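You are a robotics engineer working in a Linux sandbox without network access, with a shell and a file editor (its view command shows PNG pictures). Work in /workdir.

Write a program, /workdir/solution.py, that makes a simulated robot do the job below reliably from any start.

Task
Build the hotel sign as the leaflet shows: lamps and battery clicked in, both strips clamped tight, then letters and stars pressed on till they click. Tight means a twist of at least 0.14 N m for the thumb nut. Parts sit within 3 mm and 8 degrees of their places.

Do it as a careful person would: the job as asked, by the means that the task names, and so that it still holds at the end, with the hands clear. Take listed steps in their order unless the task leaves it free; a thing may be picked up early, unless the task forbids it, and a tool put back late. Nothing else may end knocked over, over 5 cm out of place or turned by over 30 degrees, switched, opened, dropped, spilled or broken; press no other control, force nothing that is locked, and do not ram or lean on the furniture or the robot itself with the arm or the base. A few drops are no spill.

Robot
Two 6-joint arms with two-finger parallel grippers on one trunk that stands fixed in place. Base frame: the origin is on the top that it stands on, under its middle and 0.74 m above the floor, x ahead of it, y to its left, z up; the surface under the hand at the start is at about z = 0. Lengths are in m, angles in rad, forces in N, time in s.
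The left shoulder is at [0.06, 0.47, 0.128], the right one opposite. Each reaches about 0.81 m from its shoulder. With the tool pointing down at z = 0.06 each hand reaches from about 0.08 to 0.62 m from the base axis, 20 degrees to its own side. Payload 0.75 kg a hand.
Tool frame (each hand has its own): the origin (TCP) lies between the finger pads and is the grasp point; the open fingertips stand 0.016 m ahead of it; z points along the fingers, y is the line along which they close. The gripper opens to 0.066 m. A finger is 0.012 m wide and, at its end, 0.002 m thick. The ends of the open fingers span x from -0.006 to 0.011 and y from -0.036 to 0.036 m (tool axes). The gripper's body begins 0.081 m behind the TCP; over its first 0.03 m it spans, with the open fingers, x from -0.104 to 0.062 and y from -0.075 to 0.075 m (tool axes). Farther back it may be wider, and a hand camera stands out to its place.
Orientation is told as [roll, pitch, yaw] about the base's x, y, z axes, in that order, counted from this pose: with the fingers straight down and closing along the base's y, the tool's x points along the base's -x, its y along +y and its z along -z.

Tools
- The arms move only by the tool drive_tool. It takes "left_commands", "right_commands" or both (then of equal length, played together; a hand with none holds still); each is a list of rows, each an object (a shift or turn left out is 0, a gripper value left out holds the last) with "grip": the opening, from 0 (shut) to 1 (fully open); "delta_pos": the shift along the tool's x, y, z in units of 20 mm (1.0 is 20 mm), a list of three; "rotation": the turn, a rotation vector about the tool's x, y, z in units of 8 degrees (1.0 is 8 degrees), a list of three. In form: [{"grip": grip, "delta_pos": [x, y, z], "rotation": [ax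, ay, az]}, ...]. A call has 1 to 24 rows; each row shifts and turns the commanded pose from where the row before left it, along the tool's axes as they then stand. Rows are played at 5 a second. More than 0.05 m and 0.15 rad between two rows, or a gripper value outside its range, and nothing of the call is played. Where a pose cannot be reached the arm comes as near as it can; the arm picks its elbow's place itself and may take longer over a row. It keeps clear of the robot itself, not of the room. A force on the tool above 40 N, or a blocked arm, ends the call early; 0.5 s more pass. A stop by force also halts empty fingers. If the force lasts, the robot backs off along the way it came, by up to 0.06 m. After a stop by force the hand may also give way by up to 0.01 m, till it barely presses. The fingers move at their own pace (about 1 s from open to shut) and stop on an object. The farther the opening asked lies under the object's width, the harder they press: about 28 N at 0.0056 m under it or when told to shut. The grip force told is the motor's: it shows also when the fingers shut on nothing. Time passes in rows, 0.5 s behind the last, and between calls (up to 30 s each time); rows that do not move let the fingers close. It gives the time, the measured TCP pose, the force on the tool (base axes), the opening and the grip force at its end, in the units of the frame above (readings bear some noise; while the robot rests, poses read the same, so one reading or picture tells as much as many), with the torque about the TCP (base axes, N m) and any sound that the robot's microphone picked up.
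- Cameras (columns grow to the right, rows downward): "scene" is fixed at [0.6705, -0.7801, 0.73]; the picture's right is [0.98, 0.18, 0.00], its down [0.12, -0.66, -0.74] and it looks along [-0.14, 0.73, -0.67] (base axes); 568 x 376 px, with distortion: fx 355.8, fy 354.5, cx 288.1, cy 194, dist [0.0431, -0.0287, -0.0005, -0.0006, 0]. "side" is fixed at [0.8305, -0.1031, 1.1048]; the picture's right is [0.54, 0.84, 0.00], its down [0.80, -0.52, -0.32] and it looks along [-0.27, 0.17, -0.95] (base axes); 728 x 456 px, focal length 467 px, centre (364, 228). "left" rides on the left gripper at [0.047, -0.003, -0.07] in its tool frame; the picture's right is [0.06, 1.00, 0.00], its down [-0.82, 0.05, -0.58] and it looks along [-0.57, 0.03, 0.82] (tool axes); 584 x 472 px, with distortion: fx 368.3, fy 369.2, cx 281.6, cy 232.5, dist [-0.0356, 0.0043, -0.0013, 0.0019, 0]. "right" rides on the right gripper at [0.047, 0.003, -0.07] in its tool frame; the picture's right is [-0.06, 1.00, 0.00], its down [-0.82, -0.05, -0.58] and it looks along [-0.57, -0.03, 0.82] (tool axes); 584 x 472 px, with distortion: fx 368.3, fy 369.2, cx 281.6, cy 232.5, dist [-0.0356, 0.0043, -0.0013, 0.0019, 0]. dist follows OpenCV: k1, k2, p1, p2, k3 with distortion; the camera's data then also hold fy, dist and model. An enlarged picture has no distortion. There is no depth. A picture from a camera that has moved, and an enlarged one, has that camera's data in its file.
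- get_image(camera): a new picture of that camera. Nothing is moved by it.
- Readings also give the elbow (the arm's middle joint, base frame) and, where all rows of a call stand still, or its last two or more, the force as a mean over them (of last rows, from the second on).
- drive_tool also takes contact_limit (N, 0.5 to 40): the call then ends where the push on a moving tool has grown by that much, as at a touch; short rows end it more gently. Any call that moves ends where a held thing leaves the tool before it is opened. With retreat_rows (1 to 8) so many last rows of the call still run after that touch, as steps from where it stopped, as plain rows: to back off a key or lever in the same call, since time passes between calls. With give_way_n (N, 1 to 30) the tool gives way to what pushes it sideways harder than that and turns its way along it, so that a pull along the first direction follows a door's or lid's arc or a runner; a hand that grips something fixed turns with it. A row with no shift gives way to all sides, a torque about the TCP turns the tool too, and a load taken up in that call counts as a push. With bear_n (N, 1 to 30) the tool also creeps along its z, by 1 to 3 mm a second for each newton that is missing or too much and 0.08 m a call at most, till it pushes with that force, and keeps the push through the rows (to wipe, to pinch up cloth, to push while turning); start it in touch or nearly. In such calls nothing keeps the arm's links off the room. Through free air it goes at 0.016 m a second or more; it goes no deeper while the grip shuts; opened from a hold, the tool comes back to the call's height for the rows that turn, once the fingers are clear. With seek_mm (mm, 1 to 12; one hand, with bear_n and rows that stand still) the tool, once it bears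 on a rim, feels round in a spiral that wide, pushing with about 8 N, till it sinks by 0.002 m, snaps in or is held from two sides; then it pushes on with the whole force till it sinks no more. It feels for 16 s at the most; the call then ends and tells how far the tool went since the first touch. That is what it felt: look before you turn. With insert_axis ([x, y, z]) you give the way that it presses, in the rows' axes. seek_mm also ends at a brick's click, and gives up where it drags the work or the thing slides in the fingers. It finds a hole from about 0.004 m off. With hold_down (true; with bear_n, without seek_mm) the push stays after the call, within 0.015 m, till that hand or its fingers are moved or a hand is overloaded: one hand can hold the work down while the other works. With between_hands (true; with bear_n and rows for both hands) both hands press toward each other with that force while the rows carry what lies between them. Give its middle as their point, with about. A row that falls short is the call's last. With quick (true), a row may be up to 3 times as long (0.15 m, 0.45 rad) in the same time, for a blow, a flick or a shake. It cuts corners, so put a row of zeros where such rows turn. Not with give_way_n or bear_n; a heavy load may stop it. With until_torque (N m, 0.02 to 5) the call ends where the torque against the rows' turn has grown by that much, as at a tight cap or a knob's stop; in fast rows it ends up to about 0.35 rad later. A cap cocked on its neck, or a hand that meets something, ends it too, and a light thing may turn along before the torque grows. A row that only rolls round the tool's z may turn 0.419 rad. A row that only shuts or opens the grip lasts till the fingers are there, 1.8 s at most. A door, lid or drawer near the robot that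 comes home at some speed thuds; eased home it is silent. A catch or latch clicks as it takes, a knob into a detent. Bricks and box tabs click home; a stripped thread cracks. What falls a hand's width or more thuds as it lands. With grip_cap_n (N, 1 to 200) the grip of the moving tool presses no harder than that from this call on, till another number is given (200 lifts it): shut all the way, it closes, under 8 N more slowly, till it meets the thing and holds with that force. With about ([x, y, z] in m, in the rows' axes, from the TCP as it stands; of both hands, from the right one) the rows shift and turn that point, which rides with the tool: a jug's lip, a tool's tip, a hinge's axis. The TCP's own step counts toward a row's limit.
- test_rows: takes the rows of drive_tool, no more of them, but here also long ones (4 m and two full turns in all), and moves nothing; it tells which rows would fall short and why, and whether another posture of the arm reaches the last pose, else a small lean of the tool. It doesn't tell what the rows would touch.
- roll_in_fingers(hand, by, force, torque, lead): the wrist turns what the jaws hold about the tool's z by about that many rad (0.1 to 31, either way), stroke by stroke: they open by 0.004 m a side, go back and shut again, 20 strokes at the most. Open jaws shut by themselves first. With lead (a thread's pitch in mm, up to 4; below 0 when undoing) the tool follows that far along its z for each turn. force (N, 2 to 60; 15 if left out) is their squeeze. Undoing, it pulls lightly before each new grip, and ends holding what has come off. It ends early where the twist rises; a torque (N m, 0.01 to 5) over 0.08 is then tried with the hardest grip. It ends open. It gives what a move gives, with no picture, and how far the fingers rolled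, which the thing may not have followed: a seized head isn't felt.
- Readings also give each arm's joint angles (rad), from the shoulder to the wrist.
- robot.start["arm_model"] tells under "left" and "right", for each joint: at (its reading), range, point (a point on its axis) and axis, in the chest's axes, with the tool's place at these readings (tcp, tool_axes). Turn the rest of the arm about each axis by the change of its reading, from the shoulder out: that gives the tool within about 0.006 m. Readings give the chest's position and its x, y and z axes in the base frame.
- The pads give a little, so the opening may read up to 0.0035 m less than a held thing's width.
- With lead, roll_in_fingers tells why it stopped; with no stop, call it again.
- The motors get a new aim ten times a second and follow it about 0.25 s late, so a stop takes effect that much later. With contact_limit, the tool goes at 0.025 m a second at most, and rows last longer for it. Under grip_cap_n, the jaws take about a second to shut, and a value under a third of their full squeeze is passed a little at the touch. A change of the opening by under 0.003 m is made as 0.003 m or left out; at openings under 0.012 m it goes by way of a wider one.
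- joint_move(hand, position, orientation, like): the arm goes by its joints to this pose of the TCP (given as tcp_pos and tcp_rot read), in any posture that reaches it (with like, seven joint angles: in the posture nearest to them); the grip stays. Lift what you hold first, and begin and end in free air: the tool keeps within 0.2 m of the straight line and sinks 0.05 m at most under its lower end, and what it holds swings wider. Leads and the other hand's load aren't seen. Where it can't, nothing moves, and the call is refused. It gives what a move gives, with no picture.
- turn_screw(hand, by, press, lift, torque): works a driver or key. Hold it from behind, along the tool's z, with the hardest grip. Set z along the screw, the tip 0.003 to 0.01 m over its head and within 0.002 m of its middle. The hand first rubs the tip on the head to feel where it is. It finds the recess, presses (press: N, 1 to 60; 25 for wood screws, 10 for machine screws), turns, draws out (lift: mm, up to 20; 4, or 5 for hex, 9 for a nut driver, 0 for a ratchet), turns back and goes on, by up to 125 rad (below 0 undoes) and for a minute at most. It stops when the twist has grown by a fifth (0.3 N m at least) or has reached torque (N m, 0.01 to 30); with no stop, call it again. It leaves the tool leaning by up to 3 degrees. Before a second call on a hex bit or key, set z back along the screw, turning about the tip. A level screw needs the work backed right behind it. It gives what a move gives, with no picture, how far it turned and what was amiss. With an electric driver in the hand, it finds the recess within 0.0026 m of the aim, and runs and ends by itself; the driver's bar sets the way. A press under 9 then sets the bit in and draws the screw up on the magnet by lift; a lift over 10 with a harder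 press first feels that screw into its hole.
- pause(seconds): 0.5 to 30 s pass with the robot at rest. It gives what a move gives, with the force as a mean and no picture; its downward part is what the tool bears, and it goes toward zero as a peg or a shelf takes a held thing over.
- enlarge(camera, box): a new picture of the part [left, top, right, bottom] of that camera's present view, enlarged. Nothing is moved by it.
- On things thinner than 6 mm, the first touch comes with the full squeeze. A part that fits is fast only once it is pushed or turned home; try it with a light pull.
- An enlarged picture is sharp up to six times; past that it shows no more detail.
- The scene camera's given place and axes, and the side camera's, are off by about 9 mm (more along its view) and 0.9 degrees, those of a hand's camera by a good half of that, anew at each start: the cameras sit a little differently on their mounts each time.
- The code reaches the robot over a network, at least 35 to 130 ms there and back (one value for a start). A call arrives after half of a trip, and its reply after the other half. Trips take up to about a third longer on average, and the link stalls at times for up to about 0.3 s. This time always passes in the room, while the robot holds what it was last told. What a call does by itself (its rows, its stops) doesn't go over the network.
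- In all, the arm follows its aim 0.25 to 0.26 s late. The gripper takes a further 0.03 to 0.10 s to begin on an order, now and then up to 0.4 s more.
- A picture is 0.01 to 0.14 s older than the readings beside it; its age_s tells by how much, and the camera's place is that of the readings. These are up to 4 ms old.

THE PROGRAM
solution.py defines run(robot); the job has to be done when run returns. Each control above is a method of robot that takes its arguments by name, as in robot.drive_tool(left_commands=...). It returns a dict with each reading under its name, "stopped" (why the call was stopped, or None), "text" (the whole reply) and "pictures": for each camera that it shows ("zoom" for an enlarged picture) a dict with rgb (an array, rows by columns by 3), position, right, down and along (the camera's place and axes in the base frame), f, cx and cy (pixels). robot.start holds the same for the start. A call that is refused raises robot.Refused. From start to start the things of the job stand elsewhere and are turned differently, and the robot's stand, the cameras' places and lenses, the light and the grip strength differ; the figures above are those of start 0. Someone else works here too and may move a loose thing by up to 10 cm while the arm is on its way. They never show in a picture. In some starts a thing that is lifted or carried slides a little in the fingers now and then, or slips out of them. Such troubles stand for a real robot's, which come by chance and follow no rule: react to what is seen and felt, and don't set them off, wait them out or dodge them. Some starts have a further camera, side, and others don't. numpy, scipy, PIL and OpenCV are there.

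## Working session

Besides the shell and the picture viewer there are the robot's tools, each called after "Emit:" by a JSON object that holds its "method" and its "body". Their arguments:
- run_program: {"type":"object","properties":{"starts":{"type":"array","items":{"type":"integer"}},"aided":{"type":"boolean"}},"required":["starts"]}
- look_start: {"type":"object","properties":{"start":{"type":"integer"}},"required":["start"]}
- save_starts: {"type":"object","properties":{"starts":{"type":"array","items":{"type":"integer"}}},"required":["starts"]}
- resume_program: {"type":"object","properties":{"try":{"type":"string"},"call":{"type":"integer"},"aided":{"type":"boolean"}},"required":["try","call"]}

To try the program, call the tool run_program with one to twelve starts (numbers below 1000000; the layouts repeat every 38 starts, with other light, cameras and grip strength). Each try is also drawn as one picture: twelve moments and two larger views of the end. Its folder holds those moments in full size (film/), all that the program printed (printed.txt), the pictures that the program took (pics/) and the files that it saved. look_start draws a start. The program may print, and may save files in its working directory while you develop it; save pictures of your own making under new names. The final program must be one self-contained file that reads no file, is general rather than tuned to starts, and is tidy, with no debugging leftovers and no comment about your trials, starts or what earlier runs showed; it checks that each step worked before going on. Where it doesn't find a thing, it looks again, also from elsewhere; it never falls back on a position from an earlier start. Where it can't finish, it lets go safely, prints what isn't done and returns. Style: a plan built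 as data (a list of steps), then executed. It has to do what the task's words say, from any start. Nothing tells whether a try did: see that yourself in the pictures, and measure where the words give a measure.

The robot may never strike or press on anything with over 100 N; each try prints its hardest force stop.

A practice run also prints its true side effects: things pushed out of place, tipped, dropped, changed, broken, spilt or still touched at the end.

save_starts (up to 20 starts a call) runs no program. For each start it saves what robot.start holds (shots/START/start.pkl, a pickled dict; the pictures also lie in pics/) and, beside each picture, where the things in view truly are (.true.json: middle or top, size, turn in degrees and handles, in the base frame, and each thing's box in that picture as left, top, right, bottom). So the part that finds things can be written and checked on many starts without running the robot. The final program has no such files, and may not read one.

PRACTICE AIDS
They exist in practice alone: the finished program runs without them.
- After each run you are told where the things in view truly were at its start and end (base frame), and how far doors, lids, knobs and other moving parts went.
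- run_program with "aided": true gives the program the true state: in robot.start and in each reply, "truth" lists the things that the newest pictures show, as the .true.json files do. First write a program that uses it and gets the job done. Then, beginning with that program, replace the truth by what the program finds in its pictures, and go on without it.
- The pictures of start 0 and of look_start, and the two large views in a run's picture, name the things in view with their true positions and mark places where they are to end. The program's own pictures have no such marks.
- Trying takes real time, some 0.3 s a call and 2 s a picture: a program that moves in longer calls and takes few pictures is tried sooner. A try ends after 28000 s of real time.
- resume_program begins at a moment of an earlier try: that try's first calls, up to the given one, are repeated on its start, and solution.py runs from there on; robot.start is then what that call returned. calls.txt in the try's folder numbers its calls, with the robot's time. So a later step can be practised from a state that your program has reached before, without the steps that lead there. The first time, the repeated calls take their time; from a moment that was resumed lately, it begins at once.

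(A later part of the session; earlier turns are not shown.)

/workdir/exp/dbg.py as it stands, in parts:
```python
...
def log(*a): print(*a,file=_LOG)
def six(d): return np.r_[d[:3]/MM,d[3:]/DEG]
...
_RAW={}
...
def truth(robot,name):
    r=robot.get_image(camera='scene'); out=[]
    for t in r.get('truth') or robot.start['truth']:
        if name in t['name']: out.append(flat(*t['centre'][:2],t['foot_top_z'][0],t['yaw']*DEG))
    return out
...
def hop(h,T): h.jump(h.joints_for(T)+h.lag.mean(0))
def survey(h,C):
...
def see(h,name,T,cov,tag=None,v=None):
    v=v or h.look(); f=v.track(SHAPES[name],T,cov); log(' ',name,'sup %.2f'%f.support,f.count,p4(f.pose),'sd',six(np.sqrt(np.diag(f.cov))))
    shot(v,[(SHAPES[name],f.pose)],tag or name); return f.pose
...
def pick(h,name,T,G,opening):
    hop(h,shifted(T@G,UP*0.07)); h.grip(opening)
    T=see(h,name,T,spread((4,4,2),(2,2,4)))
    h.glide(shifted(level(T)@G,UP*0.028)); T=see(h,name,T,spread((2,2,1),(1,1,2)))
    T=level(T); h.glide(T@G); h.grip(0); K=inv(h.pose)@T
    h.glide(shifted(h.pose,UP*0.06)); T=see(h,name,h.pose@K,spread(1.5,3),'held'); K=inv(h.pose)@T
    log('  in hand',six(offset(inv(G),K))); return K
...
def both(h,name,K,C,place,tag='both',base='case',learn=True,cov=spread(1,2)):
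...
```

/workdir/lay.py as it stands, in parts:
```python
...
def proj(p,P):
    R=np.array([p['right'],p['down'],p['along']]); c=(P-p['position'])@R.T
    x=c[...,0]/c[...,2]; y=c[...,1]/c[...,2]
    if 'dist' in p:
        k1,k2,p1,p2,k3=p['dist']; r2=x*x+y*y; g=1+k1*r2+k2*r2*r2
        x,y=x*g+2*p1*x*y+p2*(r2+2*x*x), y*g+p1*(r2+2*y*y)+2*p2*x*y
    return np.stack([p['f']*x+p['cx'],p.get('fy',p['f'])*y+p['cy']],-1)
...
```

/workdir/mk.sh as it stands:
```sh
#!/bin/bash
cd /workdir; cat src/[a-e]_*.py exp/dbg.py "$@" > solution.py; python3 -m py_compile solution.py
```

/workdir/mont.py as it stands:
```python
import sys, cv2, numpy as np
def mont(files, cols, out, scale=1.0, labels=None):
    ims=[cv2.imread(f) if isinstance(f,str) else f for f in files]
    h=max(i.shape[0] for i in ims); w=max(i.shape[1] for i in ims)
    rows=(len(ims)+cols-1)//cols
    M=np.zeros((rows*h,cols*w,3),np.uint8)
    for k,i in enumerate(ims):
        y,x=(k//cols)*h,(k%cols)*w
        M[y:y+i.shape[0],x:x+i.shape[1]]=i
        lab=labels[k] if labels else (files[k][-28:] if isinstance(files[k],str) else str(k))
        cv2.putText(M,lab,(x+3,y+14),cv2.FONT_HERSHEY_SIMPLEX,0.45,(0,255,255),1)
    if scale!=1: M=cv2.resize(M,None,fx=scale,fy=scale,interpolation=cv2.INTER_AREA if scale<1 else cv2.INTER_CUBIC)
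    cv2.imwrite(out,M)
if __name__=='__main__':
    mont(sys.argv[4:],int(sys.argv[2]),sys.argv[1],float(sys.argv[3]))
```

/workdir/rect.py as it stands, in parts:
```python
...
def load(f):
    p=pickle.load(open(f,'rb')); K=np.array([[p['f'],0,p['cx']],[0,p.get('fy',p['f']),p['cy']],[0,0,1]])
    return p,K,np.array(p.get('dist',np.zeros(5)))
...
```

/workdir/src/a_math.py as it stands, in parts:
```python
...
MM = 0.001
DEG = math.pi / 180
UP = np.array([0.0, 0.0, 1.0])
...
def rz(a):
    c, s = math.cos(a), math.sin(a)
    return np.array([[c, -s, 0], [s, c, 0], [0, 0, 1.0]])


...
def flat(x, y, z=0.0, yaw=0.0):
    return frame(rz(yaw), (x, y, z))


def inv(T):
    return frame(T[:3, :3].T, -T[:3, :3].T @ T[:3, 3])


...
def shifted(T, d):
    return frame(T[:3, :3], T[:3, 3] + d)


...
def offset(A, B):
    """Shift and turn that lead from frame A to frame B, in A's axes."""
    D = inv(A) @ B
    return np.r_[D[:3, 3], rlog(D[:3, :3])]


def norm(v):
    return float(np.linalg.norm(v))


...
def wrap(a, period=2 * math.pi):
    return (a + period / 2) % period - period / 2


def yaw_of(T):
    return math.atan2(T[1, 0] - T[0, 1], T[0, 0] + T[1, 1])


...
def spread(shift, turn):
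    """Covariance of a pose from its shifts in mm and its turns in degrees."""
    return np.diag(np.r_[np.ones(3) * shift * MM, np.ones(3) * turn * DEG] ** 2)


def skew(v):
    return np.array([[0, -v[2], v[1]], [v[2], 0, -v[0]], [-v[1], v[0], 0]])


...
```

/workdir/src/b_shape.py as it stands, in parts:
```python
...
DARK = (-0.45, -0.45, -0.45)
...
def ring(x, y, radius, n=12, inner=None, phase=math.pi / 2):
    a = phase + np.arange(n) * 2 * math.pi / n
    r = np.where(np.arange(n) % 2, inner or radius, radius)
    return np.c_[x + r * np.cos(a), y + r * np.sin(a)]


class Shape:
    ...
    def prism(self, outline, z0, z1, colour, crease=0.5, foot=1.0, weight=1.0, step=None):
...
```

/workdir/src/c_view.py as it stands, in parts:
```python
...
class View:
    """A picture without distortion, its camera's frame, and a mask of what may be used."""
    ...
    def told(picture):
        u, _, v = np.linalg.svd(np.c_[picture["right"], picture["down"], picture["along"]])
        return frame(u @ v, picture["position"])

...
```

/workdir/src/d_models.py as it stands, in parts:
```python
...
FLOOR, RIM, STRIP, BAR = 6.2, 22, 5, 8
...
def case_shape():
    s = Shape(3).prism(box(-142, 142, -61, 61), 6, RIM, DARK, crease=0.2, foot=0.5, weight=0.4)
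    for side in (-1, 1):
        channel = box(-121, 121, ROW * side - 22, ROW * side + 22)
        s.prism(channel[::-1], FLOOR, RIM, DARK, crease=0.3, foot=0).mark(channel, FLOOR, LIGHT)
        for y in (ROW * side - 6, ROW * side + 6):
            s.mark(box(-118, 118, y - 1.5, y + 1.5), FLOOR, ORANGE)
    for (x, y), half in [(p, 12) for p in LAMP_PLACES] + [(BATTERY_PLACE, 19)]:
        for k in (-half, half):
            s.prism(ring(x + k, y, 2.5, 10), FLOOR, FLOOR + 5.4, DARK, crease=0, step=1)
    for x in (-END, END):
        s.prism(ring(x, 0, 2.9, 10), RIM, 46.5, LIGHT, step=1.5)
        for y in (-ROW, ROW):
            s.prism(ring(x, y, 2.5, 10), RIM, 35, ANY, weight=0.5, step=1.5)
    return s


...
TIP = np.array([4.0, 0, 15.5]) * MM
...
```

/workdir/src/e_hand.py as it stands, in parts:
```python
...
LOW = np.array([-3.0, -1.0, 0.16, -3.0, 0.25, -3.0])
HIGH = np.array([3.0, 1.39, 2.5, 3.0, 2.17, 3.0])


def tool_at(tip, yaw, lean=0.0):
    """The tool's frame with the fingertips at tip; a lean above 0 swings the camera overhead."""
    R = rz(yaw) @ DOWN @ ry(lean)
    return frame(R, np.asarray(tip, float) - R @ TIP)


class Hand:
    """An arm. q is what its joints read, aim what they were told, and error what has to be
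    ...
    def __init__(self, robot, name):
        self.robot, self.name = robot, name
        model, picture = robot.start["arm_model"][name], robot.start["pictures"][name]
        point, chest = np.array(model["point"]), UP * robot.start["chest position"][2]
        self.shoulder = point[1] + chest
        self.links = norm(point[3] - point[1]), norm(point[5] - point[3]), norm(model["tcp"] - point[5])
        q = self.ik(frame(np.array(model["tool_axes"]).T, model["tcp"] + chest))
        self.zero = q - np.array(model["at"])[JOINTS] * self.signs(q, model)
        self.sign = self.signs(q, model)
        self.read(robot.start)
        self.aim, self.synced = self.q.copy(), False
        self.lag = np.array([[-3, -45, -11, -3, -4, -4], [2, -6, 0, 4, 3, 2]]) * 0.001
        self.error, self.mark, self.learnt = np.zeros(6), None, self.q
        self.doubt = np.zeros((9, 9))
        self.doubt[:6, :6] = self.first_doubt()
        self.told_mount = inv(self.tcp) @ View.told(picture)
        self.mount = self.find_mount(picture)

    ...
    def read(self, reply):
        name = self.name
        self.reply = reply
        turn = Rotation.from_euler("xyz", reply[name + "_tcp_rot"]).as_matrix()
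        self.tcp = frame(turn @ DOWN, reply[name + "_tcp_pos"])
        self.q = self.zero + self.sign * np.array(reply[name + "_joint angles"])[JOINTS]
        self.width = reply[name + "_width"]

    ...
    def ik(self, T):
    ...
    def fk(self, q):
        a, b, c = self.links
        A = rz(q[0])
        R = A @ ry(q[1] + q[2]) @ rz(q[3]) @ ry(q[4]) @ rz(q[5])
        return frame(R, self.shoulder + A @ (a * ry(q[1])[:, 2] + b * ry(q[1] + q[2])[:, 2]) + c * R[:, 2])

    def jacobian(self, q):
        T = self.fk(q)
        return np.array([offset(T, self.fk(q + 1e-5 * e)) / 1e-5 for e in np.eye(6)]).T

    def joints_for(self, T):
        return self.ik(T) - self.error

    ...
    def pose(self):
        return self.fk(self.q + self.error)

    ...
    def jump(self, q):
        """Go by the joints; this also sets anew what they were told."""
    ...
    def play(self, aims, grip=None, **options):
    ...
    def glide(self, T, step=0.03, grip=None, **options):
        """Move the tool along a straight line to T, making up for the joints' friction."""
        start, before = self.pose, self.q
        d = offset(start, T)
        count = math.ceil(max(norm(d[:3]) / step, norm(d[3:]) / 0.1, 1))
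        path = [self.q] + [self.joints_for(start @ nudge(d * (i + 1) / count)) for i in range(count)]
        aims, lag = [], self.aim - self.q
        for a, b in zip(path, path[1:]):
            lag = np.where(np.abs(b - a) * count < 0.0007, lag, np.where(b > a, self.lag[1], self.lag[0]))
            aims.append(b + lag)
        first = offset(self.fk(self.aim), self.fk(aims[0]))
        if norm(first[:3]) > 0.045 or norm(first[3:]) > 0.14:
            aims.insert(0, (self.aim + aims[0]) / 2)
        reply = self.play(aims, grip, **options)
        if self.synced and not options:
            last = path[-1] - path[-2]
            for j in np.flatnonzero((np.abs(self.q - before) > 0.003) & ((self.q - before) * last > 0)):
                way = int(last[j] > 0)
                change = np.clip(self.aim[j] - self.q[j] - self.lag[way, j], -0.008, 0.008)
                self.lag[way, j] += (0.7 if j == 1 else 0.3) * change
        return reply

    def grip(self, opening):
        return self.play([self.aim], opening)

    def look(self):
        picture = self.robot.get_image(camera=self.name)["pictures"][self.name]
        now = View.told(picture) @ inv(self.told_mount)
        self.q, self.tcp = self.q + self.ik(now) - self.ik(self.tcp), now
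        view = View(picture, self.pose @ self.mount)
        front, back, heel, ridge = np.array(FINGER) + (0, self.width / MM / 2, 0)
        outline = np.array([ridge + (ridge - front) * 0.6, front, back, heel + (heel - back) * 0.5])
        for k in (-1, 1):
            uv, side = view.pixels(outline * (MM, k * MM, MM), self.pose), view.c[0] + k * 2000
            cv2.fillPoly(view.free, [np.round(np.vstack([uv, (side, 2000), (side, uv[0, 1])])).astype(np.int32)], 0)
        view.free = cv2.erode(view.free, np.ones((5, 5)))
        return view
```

```bash
cd /workdir && python3 - <<'E'
import re
s=open('src/e_hand.py').read()
s=s.replace('''        now = View.told(picture) @ inv(self.told_mount)
        self.q, self.tcp = self.q + self.ik(now) - self.ik(self.tcp), now
''','')
open('src/e_hand.py','w').write(s)
E
cat > exp/e7.py <<'E'
BAND=np.array([[-2,-27,-10,-2,-4,-3],[2,-27,2,2,4,3]])*1e-3
def fine_dq(h,shift):
    J=h.jacobian(h.q+h.error); R=h.pose[:3,:3]
    A=np.vstack([R@(J[:3]-skew(TIP)@J[3:]),(R@J[3:])[2:]])
    return np.r_[0,0,np.linalg.solve(A[:,2:],np.r_[shift,0])]
def run(robot):
    L=Hand(robot,'left'); L.grip(0.02); rng=np.random.default_rng(0); play=_RAW['play']
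    for tip,yaw,lean in (((0.42,-0.08,0.08),90,28),((0.42,0.0,0.08),90,25),((0.40,0.12,0.08),-90,0)):
        T=tool_at(tip,yaw*DEG,lean*DEG); hop(L,T); log('q',L.q*1000)
        for variant in ('inc','lag','over'):
            hop(L,T); L.play([L.aim,L.aim]); E=[]; home=L.tip.copy(); way=np.zeros(6)
            for i in range(16):
                up=i%2==0
                goal=home+np.r_[rng.normal(size=2)*0.0015,0.003 if up else -0.003]
                dq=fine_dq(L,goal-L.tip)
                if variant=='inc':
                    s=np.where(np.abs(dq)>0.001,np.sign(dq),way); aims=[L.aim+dq+(s-way)*(BAND[1]-BAND[0])/2]; way=s; aims*=2
                elif variant=='lag':
                    a=np.where(np.abs(dq)>0.001,L.q+dq+np.where(dq>0,BAND[1],BAND[0]),L.aim); a[:2]=L.aim[:2]; aims=[a,a]
                else:
                    a=L.q+dq+np.array([0,0,-10 if up else 2,2,4 if up else -4,3])*1e-3; a[:2]=L.aim[:2]
                    b=a+np.array([0,0,0,-15,0,-15])*1e-3-np.array([0,0,1,0,-1,0])*(-0.012 if up else 0.012)*(abs(dq[2])<0.012)
                    aims=[b,b,a,a]
                play(L,aims); e=(L.tip-goal)*1000; az=L.q[0]; E.append(np.r_[rz(-az)@e,up])
            E=np.array(E); log(variant,'rms rad/tan/z',np.sqrt((E[:,:3]**2).mean(0)),'mean down',E[1::2,:3].mean(0),'sd down',E[1::2,:3].std(0),'max',np.abs(E[:,:3]).max(0))
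E
./mk.sh exp/e7.py
```

```text
(no output)
```

Emit:
{"method": "run_program", "body": {"starts": [37,11], "aided": true}}

```text
start 37: the program ran to its end; ended at 180 s after 166 calls; force stops 0; side effects: none; picture: runs/013_start37/film.png
truly, at the start (base frame, m): light box case middle [0.471, 0.017, 0.024], turned 102.0 degrees; letter strip middle [0.53, -0.293, 0.022], turned 180.0 degrees; star strip middle [0.53, -0.375, 0.022], turned 180.0 degrees; clamp bar middle [0.393, -0.227, 0.016], turned -104.0 degrees; clamp bar middle [0.46, -0.177, 0.02], turned 90.0 degrees; lamp module middle [0.386, 0.241, 0.013], turned -53.0 degrees; lamp module middle [0.341, 0.373, 0.007], turned 104.0 degrees; lamp module middle [0.465, 0.369, 0.013], turned 4.0 degrees; lamp module middle [0.502, 0.46, 0.013], turned 78.0 degrees; battery pack middle [0.585, -0.205, 0.014], turned 90.0 degrees; thumb nut middle [0.65, -0.23, 0.013], turned 90.0 degrees; thumb nut middle [0.65, -0.178, 0.013], turned 90.0 degrees; h-shaped letter middle [0.567, 0.345, 0.013], turned 90.0 degrees; o-shaped letter middle [0.646, 0.232, 0.013], turned -127.0 degrees; t-shaped letter middle [0.642, 0.425, 0.013], turned 90.0 degrees; e-shaped letter middle [0.553, 0.227, 0.013], turned 90.0 degrees
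truly, at the end (base frame, m): light box case middle [0.471, 0.017, 0.024], turned 102.0 degrees; letter strip middle [0.53, -0.293, 0.022], turned 180.0 degrees; star strip middle [0.53, -0.375, 0.022], turned 180.0 degrees; clamp bar middle [0.393, -0.227, 0.016], turned -104.0 degrees; clamp bar middle [0.46, -0.177, 0.02], turned 90.0 degrees; lamp module middle [0.386, 0.241, 0.013], turned -53.0 degrees; lamp module middle [0.341, 0.373, 0.007], turned 104.0 degrees; lamp module middle [0.465, 0.369, 0.013], turned 4.0 degrees; lamp module middle [0.502, 0.46, 0.013], turned 78.0 degrees; battery pack middle [0.585, -0.205, 0.014], turned 90.0 degrees; thumb nut middle [0.65, -0.23, 0.013], turned 90.0 degrees; thumb nut middle [0.65, -0.178, 0.013], turned 90.0 degrees; h-shaped letter middle [0.567, 0.345, 0.013], turned 90.0 degrees; o-shaped letter middle [0.646, 0.232, 0.013], turned -127.0 degrees; t-shaped letter middle [0.642, 0.425, 0.013], turned 90.0 degrees; e-shaped letter middle [0.553, 0.227, 0.013], turned 90.0 degrees

start 11: the program crashed; ended at 4 s after 3 calls; force stops 0; side effects: none; picture: runs/013_start11/film.png
truly, at the start (base frame, m): light box case middle [0.529, -0.011, 0.024], turned -27.0 degrees; letter strip middle [0.53, -0.293, 0.022], turned 180.0 degrees; star strip middle [0.53, -0.375, 0.022], turned 180.0 degrees; clamp bar middle [0.46, -0.229, 0.02], turned 90.0 degrees; clamp bar middle [0.46, -0.177, 0.02], turned 90.0 degrees; lamp module middle [0.378, 0.261, 0.012], turned 179.0 degrees; lamp module middle [0.461, 0.345, 0.013], turned 90.0 degrees; lamp module middle [0.399, 0.453, 0.013], turned 59.0 degrees; lamp module middle [0.492, 0.425, 0.013], turned 90.0 degrees; battery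 pack middle [0.559, -0.2, 0.014], turned 2.0 degrees; thumb nut middle [0.64, -0.222, 0.013], turned -25.0 degrees; thumb nut middle [0.65, -0.178, 0.013], turned 90.0 degrees; h-shaped letter middle [0.571, 0.451, 0.013], turned 12.0 degrees; o-shaped letter middle [0.642, 0.25, 0.013], turned 16.0 degrees; t-shaped letter middle [0.648, 0.474, 0.012], turned 90.0 degrees; e-shaped letter middle [0.479, 0.273, 0.013], turned -51.0 degrees
truly, at the end (base frame, m): light box case middle [0.529, -0.011, 0.024], turned -27.0 degrees; letter strip middle [0.53, -0.293, 0.022], turned 180.0 degrees; star strip middle [0.53, -0.375, 0.022], turned 180.0 degrees; clamp bar middle [0.46, -0.229, 0.02], turned 90.0 degrees; clamp bar middle [0.46, -0.177, 0.02], turned 90.0 degrees; lamp module middle [0.378, 0.261, 0.012], turned 179.0 degrees; lamp module middle [0.461, 0.345, 0.013], turned 90.0 degrees; lamp module middle [0.399, 0.453, 0.013], turned 59.0 degrees; lamp module middle [0.492, 0.425, 0.013], turned 90.0 degrees; battery pack middle [0.559, -0.2, 0.014], turned 2.0 degrees; thumb nut middle [0.64, -0.222, 0.013], turned -25.0 degrees; thumb nut middle [0.65, -0.178, 0.013], turned 90.0 degrees; h-shaped letter middle [0.571, 0.451, 0.013], turned 12.0 degrees; o-shaped letter middle [0.642, 0.25, 0.013], turned 16.0 degrees; t-shaped letter middle [0.648, 0.474, 0.012], turned 90.0 degrees; e-shaped letter middle [0.479, 0.273, 0.013], turned -51.0 degrees
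Traceback (most recent call last):
  File "solution.py", line 770, in run
    hop(L,T); L.play([L.aim,L.aim]); E=[]; home=L.tip.copy(); way=np.zeros(6)
    ~~~^^^^^
  File "solution.py", line 729, in hop
    def hop(h,T): h.jump(h.joints_for(T)+h.lag.mean(0))
                  ~~~~~~^^^^^^^^^^^^^^^^^^^^^^^^^^^^^^^
  File "solution.py", line 703, in g
    q0=s.q; r=f(s,*a,**k); _note(s,name+(str({x:y for x,y in k.items()}) if k else ''),s.reply,q0); return r
              ~^^^^^^^^^^
  File "solution.py", line 630, in jump
    self.read(self.robot.joint_move(hand=self.name, position=T[:3, 3].tolist(),
              ~~~~~~~~~~~~~~~~~~~~~^^^^^^^^^^^^^^^^^^^^^^^^^^^^^^^^^^^^^^^^^^^^
Refused: it found no way there; nothing moved
```

```bash
cd /workdir && grep -h "^q\|rms" runs/013_start*/log.txt | cut -c1-170
cat > tmp/lay2.py <<'E'
from lay import *
ims=[]
for s in range(38):
    st=pickle.load(open(f'shots/{s}/start.pkl','rb')); p=st['pictures']['side']; res=0.003
    xs=np.arange(0.76,0.16,-res); ys=np.arange(0.55,-0.45,-res); X,Y=np.meshgrid(xs,ys,indexing='ij')
    uv=proj(p,np.stack([X,Y,0*X+0.006],-1)).astype(np.float32); im=cv2.remap(p['rgb'][:,:,::-1],uv[...,0],uv[...,1],cv2.INTER_LINEAR)
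    px=lambda x,y:(int((0.55-y)/res),int((0.76-x)/res))
    for sy in(0.47,-0.47): cv2.circle(im,px(0.06,sy),int(0.57/res),(0,255,0),1)
    for x in (0.3,0.4,0.5,0.6):
        for y in np.arange(-0.3,0.31,0.1): cv2.drawMarker(im,px(x,y),(255,0,255) if abs(y)<0.01 else (255,255,0),cv2.MARKER_CROSS,5,1)
    ims.append(im)
mont(ims[:36],6,'tmp/m.png',labels=[str(i) for i in range(36)])
E
PYTHONPATH=. python3 tmp/lay2.py
```

```text
q [ -876.2  1080.4   474.8  -317.7  1209.2 -2394. ]
q [ -888.   1083.8   469.1  -315.8  1209.4 -2400.7]
inc rms rad/tan/z [0.8 0.6 3.1] mean down [0.2 0.4 0. ] sd down [0.5 0.6 3.3] max [1.7 1.2 6.4]
lag rms rad/tan/z [0.7 0.9 2.4] mean down [-0.3  0.7  0.5] sd down [0.5 0.6 2.1] max [1.4 1.9 4.6]
over rms rad/tan/z [1.7 0.7 5. ] mean down [-1.1  0.  -3.2] sd down [1.2 0.7 3.3] max [ 3.6  1.6 10.3]
q [ -810.    858.8   935.1  -339.8  1067.4 -2257.7]
inc rms rad/tan/z [1.1 0.7 1.9] mean down [0.8 0.2 0.8] sd down [0.4 0.6 2.2] max [2.5 1.4 4. ]
lag rms rad/tan/z [1.4 0.7 2. ] mean down [-0.5  0.6 -0.5] sd down [0.8 0.6 2. ] max [2.6 1.7 4. ]
over rms rad/tan/z [1.1 0.6 2.4] mean down [-0.8  0.5 -2.3] sd down [0.6 0.4 1.8] max [1.9 1.  5.3]
q [-806.   726.8 1080.1    2.2 1346.4  756.3]
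inc rms rad/tan/z [1.2 0.7 1.2] mean down [0.6 0.2 0.4] sd down [1.  0.3 1.4] max [2.1 1.8 2.1]
lag rms rad/tan/z [0.9 0.8 1.2] mean down [-0.   0.4  0.2] sd down [0.5 0.7 0.8] max [1.8 1.5 2.7]
over rms rad/tan/z [1.1 0.4 1.4] mean down [-0.5  0.2 -0.7] sd down [0.5 0.5 1.1] max [1.8 1.2 2.3]Traceback (most recent call last):
  File "/workdir/tmp/lay2.py", line 1, in <module>
    from lay import *
  File "/workdir/lay.py", line 1, in <module>
    import pickle, numpy as np, cv2, json, sys
ModuleNotFoundError: No module named 'cv2'
```

View /workdir/tmp/m.png

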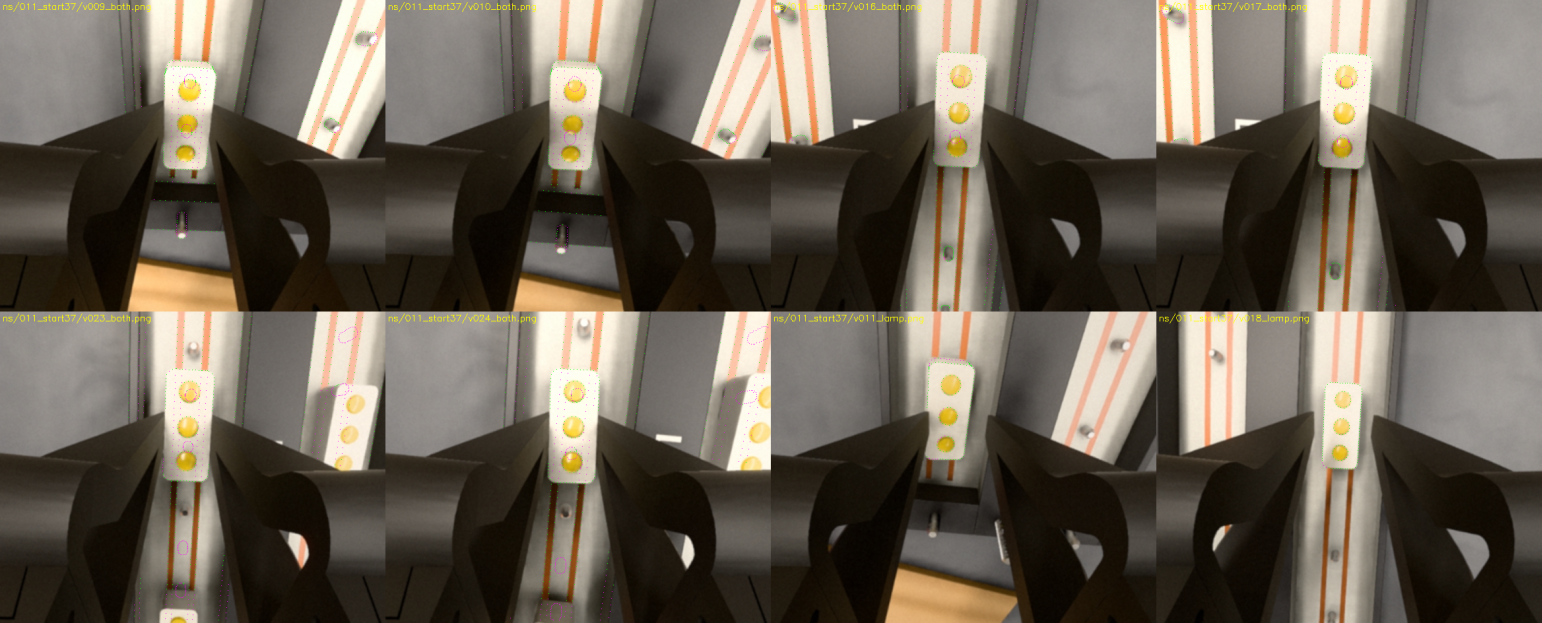

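```bash
cd /workdir && cp tmp/lay2.py . && python3 lay2.py; python3 -c "
import pickle
for s in range(38):
    st=pickle.load(open(f'shots/{s}/start.pkl','rb')); print(s,[round(x,2) for x in st['left_tcp_pos']],[round(x,2) for x in st['right_tcp_pos']],end=' | ' if s%3<2 else '\n')"
```

```text
0 [0.32, 0.27, 0.29] [0.35, -0.06, 0.22] | 1 [0.35, 0.23, 0.22] [0.28, -0.08, 0.25] | 2 [0.38, 0.18, 0.22] [0.33, -0.12, 0.22]
3 [0.31, 0.17, 0.27] [0.33, -0.13, 0.22] | 4 [0.3, 0.19, 0.27] [0.35, -0.06, 0.22] | 5 [0.31, 0.28, 0.34] [0.38, -0.64, 0.2]
6 [0.38, 0.28, 0.25] [0.35, -0.07, 0.22] | 7 [0.36, 0.21, 0.22] [0.29, -0.05, 0.26] | 8 [0.3, 0.19, 0.3] [0.35, -0.08, 0.22]
9 [0.36, 0.21, 0.22] [0.28, -0.06, 0.27] | 10 [0.33, 0.13, 0.22] [0.34, -0.7, 0.21] | 11 [0.38, 0.3, 0.22] [0.35, -0.06, 0.22]
12 [0.35, 0.23, 0.22] [0.34, -0.09, 0.22] | 13 [0.28, 0.22, 0.3] [0.35, -0.04, 0.22] | 14 [0.32, 0.16, 0.26] [0.34, -0.11, 0.22]
15 [0.33, 0.14, 0.22] [0.33, -0.13, 0.22] | 16 [0.3, 0.19, 0.28] [0.35, -0.07, 0.24] | 17 [0.3, 0.18, 0.25] [0.34, -0.1, 0.22]
18 [0.4, 0.29, 0.22] [0.28, -0.08, 0.26] | 19 [0.28, 0.22, 0.3] [0.34, -0.09, 0.22] | 20 [0.3, 0.19, 0.26] [0.35, -0.04, 0.21]
21 [0.33, 0.13, 0.25] [0.33, -0.12, 0.22] | 22 [0.32, 0.15, 0.22] [0.33, -0.13, 0.22] | 23 [0.36, 0.21, 0.22] [0.34, -0.1, 0.22]
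24 [0.32, 0.14, 0.22] [0.33, -0.14, 0.22] | 25 [0.35, 0.23, 0.25] [0.35, -0.06, 0.22] | 26 [0.36, 0.21, 0.22] [0.34, -0.09, 0.22]
27 [0.31, 0.28, 0.33] [0.29, -0.01, 0.22] | 28 [0.31, 0.18, 0.25] [0.33, -0.13, 0.22] | 29 [0.35, 0.23, 0.26] [0.35, -0.03, 0.22]
30 [0.33, 0.12, 0.22] [0.33, -0.12, 0.22] | 31 [0.33, 0.72, 0.2] [0.32, -0.15, 0.22] | 32 [0.3, 0.19, 0.27] [0.29, -0.05, 0.26]
33 [0.33, 0.13, 0.22] [0.33, -0.13, 0.25] | 34 [0.33, 0.72, 0.2] [0.33, -0.14, 0.22] | 35 [0.39, 0.34, 0.25] [0.35, -0.04, 0.21]
36 [0.31, 0.18, 0.25] [0.27, -0.1, 0.27] | 37 [0.35, 0.35, 0.28] [0.39, -0.63, 0.2] | 
```

View /workdir/tmp/m.png

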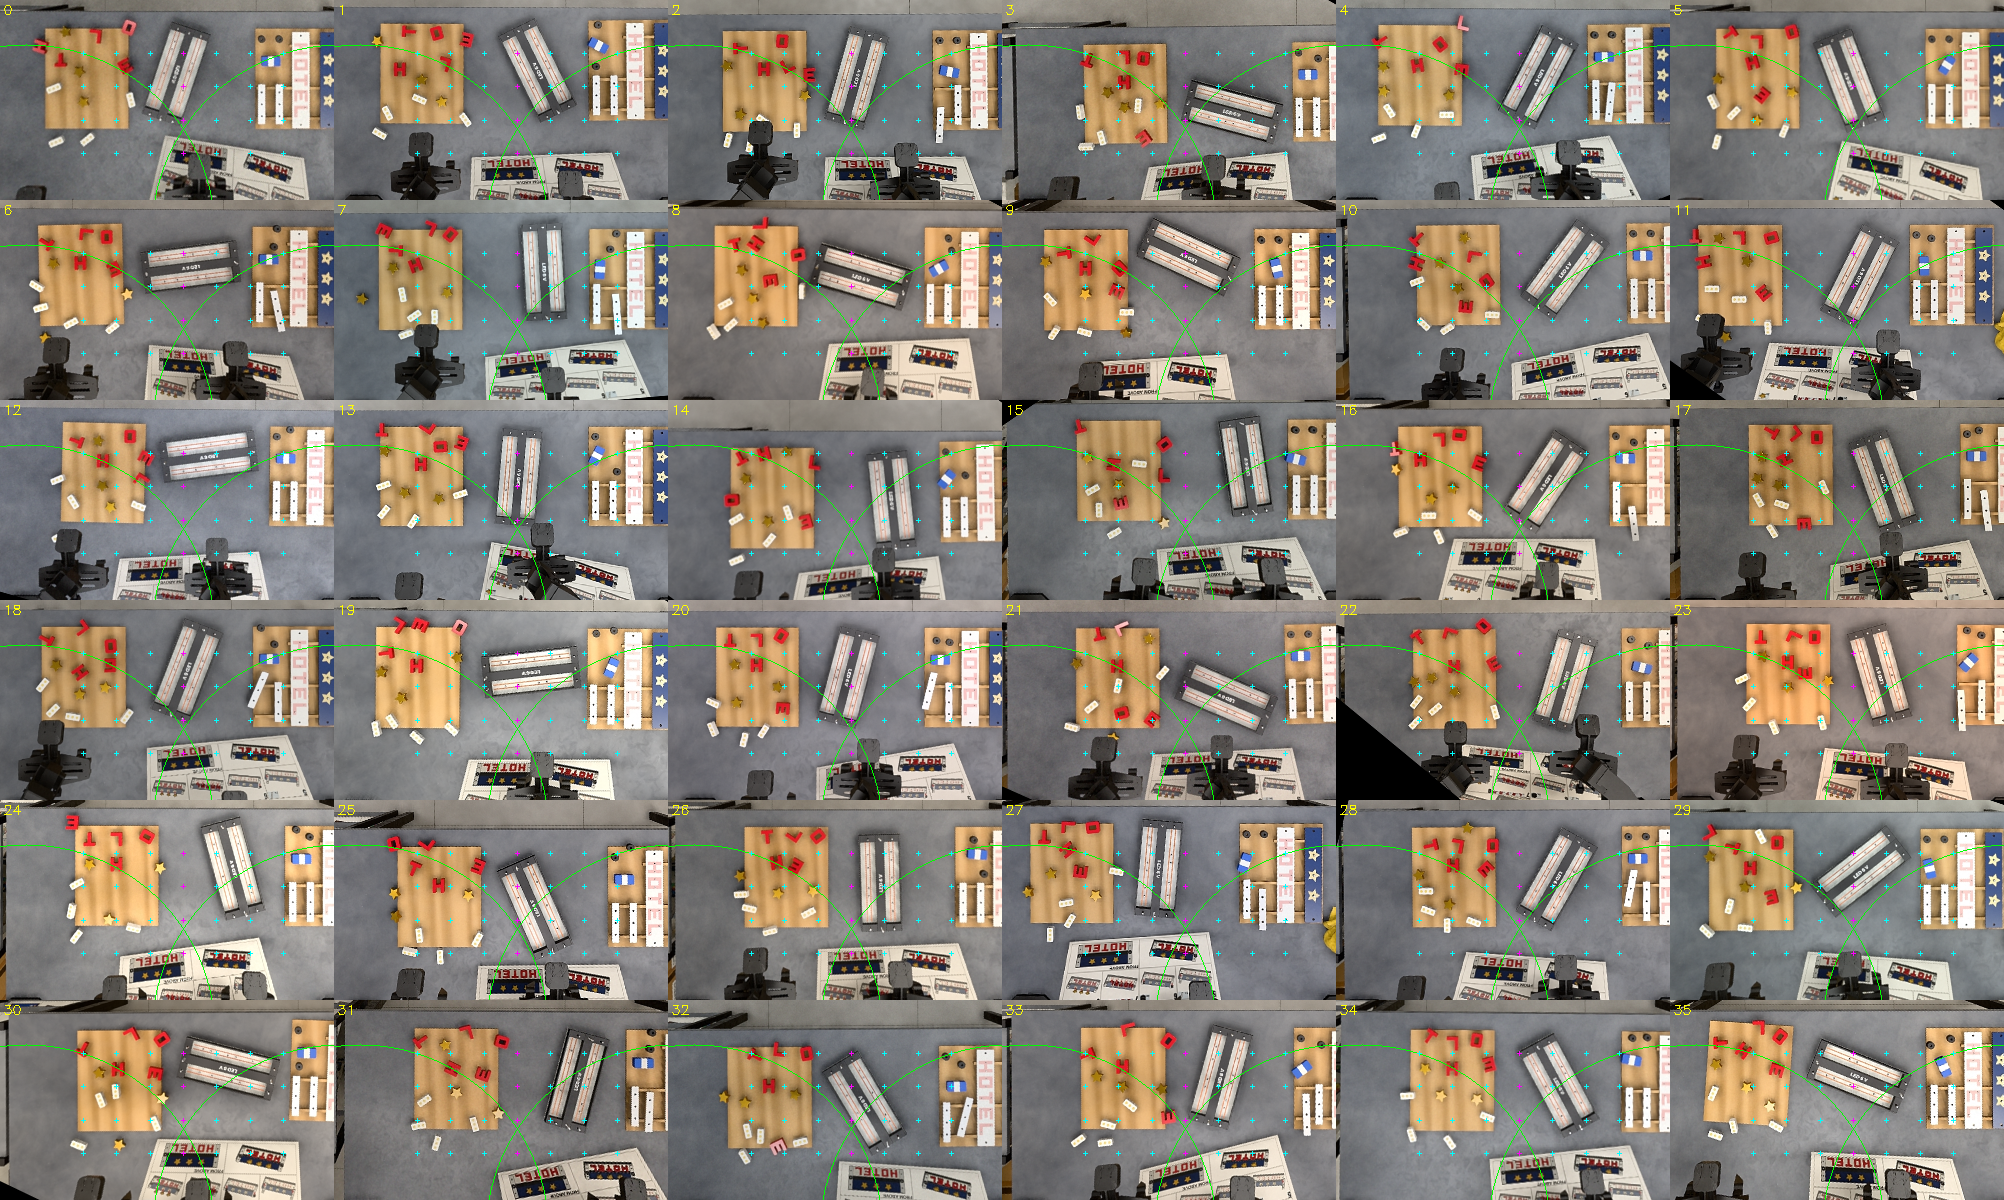

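```bash
cd /workdir && python3 - <<'E'
s=open('src/e_hand.py').read()
s=s.replace('''    def grip(self, opening):''','''    def levers(self, point):
        """How each joint shifts a point that rides with the tool, and turns the tool (base axes)."""
        J, T = self.jacobian(self.q + self.error), self.pose
        turn = T[:3, :3] @ J[3:]
        return np.vstack([T[:3, :3] @ J[:3] - skew(point - T[:3, 3]) @ turn, turn])

    def inch(self, point, shift, turn=0.0):
        """Shift a point that rides with the tool and turn the tool about the upright, by elbow and
        wrist alone: waist and shoulder stick too much for small steps, so they are left at rest."""
        step = np.r_[0, 0, np.linalg.solve(self.levers(point)[[0, 1, 2, 5], 2:], np.r_[shift, turn])]
        aim = self.q + step + np.where(step > 0, SLACK[1], SLACK[0])
        aim = np.where(np.abs(step) > 0.001, aim, self.q + SLACK.mean(0))
        aim[1] = self.q[1] + self.lag[:, 1].mean()
        return self.play([aim, aim])

    def bear(self, point, force):
        """Push straight down on a point with about this force."""
        torque = -force * self.levers(point)[2]
        aim = self.q + torque / STIFFNESS + np.where(torque > 0, SLACK[1], SLACK[0])
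        count = math.ceil(norm(offset(self.fk(self.aim), self.fk(aim))[:3]) / 0.012)
        return self.play(list(np.linspace(self.aim, aim, count + 1)[1:]) + [aim] * 3)

    def grip(self, opening):''')
s=s.replace('''HIGH = np.array([3.0, 1.39, 2.5, 3.0, 2.17, 3.0])
''','''HIGH = np.array([3.0, 1.39, 2.5, 3.0, 2.17, 3.0])
STIFFNESS = np.array([43.0, 265, 227, 10, 37, 10])
SLACK = np.array([[-2, -45, -10, -2, -4, -3], [2, -6, 2, 2, 4, 3]]) * 0.001
''')
s=s.replace("self.lag = np.array([[-3, -45, -11, -3, -4, -4], [2, -6, 0, 4, 3, 2]]) * 0.001","self.lag = SLACK.copy()")
s=s.replace('''                self.lag[way, j] += (0.7 if j == 1 else 0.3) * change''','''                self.lag[way, j] += (0.5 if j == 1 else 0.0) * change''')
open('src/e_hand.py','w').write(s)
s=open('exp/dbg.py').read()
s=s.replace("def hop(h,T): h.jump(h.joints_for(T)+h.lag.mean(0))","""def hop(h,T):
    if h.tip[2]<0.075: h.glide(shifted(h.pose,UP*(0.085-h.tip[2])))
    h.jump(h.joints_for(T)+h.lag.mean(0))
def choose(h,T,target,zt,yaws=(0,math.pi),flips=(0,math.pi),at=(0,0),leans=range(-30,26,5)):
    best=None
    for y in yaws:
      for fl in flips:
        for lean in leans:
            G=tool_at((*at,zt),y,lean*DEG); P=target@flat(0,0,0,fl)
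            room=min(h.room(T@G),h.room(P@G),h.room(shifted(P@G,UP*0.05)),h.room(shifted(T@G,UP*0.06)))
            el=min(h.ik(T@G)[2],h.ik(P@G)[2])
            c=abs(lean)*(1.3 if lean<0 else 1)+60*max(0,0.8-el)
            if room>0 and (best is None or c<best[0]): best=(c,G,fl,lean,el)
    return best
def insert(h,name,K,C,place,top,press=True,base='case'):
    hop(h,shifted(C@place,UP*0.065)@inv(K))
    h.glide(shifted(C@place,UP*(top+0.022))@inv(K)); K,C,d=both(h,name,K,C,place,base=base)
    h.glide(shifted(C@place,UP*(top+0.007))@inv(K)); h.play([h.aim])
    for n in range(8):
        K,C,d=both(h,name,K,C,place,base=base,learn=n==0)
        if d[2]<top-0.0025: break
        def fix(z):
            P=h.pose@K; S=C@place; h.inch(P[:3,3],S[:3,3]+UP*z-P[:3,3],wrap(yaw_of(S)-yaw_of(P)))
            d=offset(S,h.pose@K); log('   enc',six(d)); return d
        if d[2]<top+0.001: d=fix(top+0.004)
        for k in range(3):
            if norm(d[:2])<0.0007 and abs(d[5])<0.012: break
            d=fix(top+0.004)
        d=fix(top-0.005)
    log('  ENTERED after',n)
    for F in (10,16,22,28,34) if press else ():
        r=h.bear((h.pose@K)[:3,3],F); log('   bear',F,r.get(h.name+'_mean force')); K,C,d=both(h,name,K,C,place,base=base,learn=False)
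        if 'click' in r['text']: log(r['text'][-200:]); break
    h.play([h.q+SLACK.mean(0)])
    return C""")
open('exp/dbg.py','w').write(s)
s=open('src/d_models.py').read()
s=s.replace("s.prism(ring(x + k, y, 2.5, 10), FLOOR, FLOOR + 5.4, DARK, crease=0, step=1)","s.prism(ring(x + k, y, 2.5, 10), FLOOR, FLOOR + 6, DARK, crease=0, step=1)")
open('src/d_models.py','w').write(s)
E
cat > exp/e8.py <<'E'
def run(robot):
    L=Hand(robot,'left'); R=Hand(robot,'right')
    C=truth(robot,'case')[0]; lamps=truth(robot,'lamp module')
    hop(R,tool_at((0.35,-0.45,0.15),0))
    C=survey(L,C)
    for (x,y) in ((76,-35),(-30,35),(0,-35),(-76,-35)):
        place=flat(x*MM,y*MM,FLOOR*MM)
        opts=[(choose(L,T,C@place,0.004),i) for i,T in enumerate(lamps)]; opts=[o for o in opts if o[0]]
        if not opts: continue
        (c,G,fl,lean,el),i=min(opts,key=lambda o:o[0][0]); T=lamps.pop(i); place=place@flat(0,0,0,fl)
        log('LAMP',x,y,lean,el)
        K=pick(L,'lamp',T,G,0.034)
        C=insert(L,'lamp',K,C,place,0.008)
        L.grip(0.024); L.glide(shifted(L.pose,UP*0.05)); see(L,'lamp',C@place,spread(2,3))
E
./mk.sh exp/e8.py
```

```text
(no output)
```

Emit:
{"method": "run_program", "body": {"starts": [37], "aided": true}}

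```text
start 37: the program crashed; ended at 62 s after 75 calls; force stops 1, the hardest at 40 N; side effects: hotel lamp0 is still touched; picture: runs/014_start37/film.png
truly, at the start (base frame, m): light box case middle [0.471, 0.017, 0.024], turned 102.0 degrees; letter strip middle [0.53, -0.293, 0.022], turned 180.0 degrees; star strip middle [0.53, -0.375, 0.022], turned 180.0 degrees; clamp bar middle [0.393, -0.227, 0.016], turned -104.0 degrees; clamp bar middle [0.46, -0.177, 0.02], turned 90.0 degrees; lamp module middle [0.386, 0.241, 0.013], turned -53.0 degrees; lamp module middle [0.341, 0.373, 0.007], turned 104.0 degrees; lamp module middle [0.465, 0.369, 0.013], turned 4.0 degrees; lamp module middle [0.502, 0.46, 0.013], turned 78.0 degrees; battery pack middle [0.585, -0.205, 0.014], turned 90.0 degrees; thumb nut middle [0.65, -0.23, 0.013], turned 90.0 degrees; thumb nut middle [0.65, -0.178, 0.013], turned 90.0 degrees; h-shaped letter middle [0.567, 0.345, 0.013], turned 90.0 degrees; o-shaped letter middle [0.646, 0.232, 0.013], turned -127.0 degrees; t-shaped letter middle [0.642, 0.425, 0.013], turned 90.0 degrees; e-shaped letter middle [0.553, 0.227, 0.013], turned 90.0 degrees
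truly, at the end (base frame, m): light box case middle [0.47, 0.016, 0.024], turned 102.0 degrees; letter strip middle [0.53, -0.293, 0.022], turned 180.0 degrees; star strip middle [0.53, -0.375, 0.022], turned 180.0 degrees; clamp bar middle [0.393, -0.227, 0.016], turned -104.0 degrees; clamp bar middle [0.46, -0.177, 0.02], turned 90.0 degrees; lamp module middle [0.488, 0.098, 0.013], turned 102.0 degrees; lamp module middle [0.341, 0.373, 0.007], turned 104.0 degrees; lamp module middle [0.465, 0.369, 0.013], turned 4.0 degrees; lamp module middle [0.502, 0.46, 0.013], turned 78.0 degrees; battery pack middle [0.585, -0.205, 0.014], turned 90.0 degrees; thumb nut middle [0.65, -0.23, 0.013], turned 90.0 degrees; thumb nut middle [0.65, -0.178, 0.013], turned 90.0 degrees; h-shaped letter middle [0.567, 0.345, 0.013], turned 90.0 degrees; o-shaped letter middle [0.646, 0.232, 0.013], turned -127.0 degrees; t-shaped letter middle [0.642, 0.425, 0.013], turned 90.0 degrees; e-shaped letter middle [0.553, 0.227, 0.013], turned 90.0 degrees
Traceback (most recent call last):
  File "solution.py", line 830, in run
    C=insert(L,'lamp',K,C,place,0.008)
  File "solution.py", line 786, in insert
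    h.play([h.q+SLACK.mean(0)])
    ~~~~~~^^^^^^^^^^^^^^^^^^^^^
  File "solution.py", line 727, in g
    q0=s.q; r=f(s,*a,**k); _note(s,name+(str({x:y for x,y in k.items()}) if k else ''),s.reply,q0); return r
              ~^^^^^^^^^^
  File "solution.py", line 644, in play
    self.read(self.robot.drive_tool(**{self.name + "_commands": rows[i:i + 24]}, **options))
              ~~~~~~~~~~~~~~~~~~~~~^^^^^^^^^^^^^^^^^^^^^^^^^^^^^^^^^^^^^^^^^^^^^^^^^^^^^^^^
Refused: row 1 steps farther than a row can; nothing moved
```

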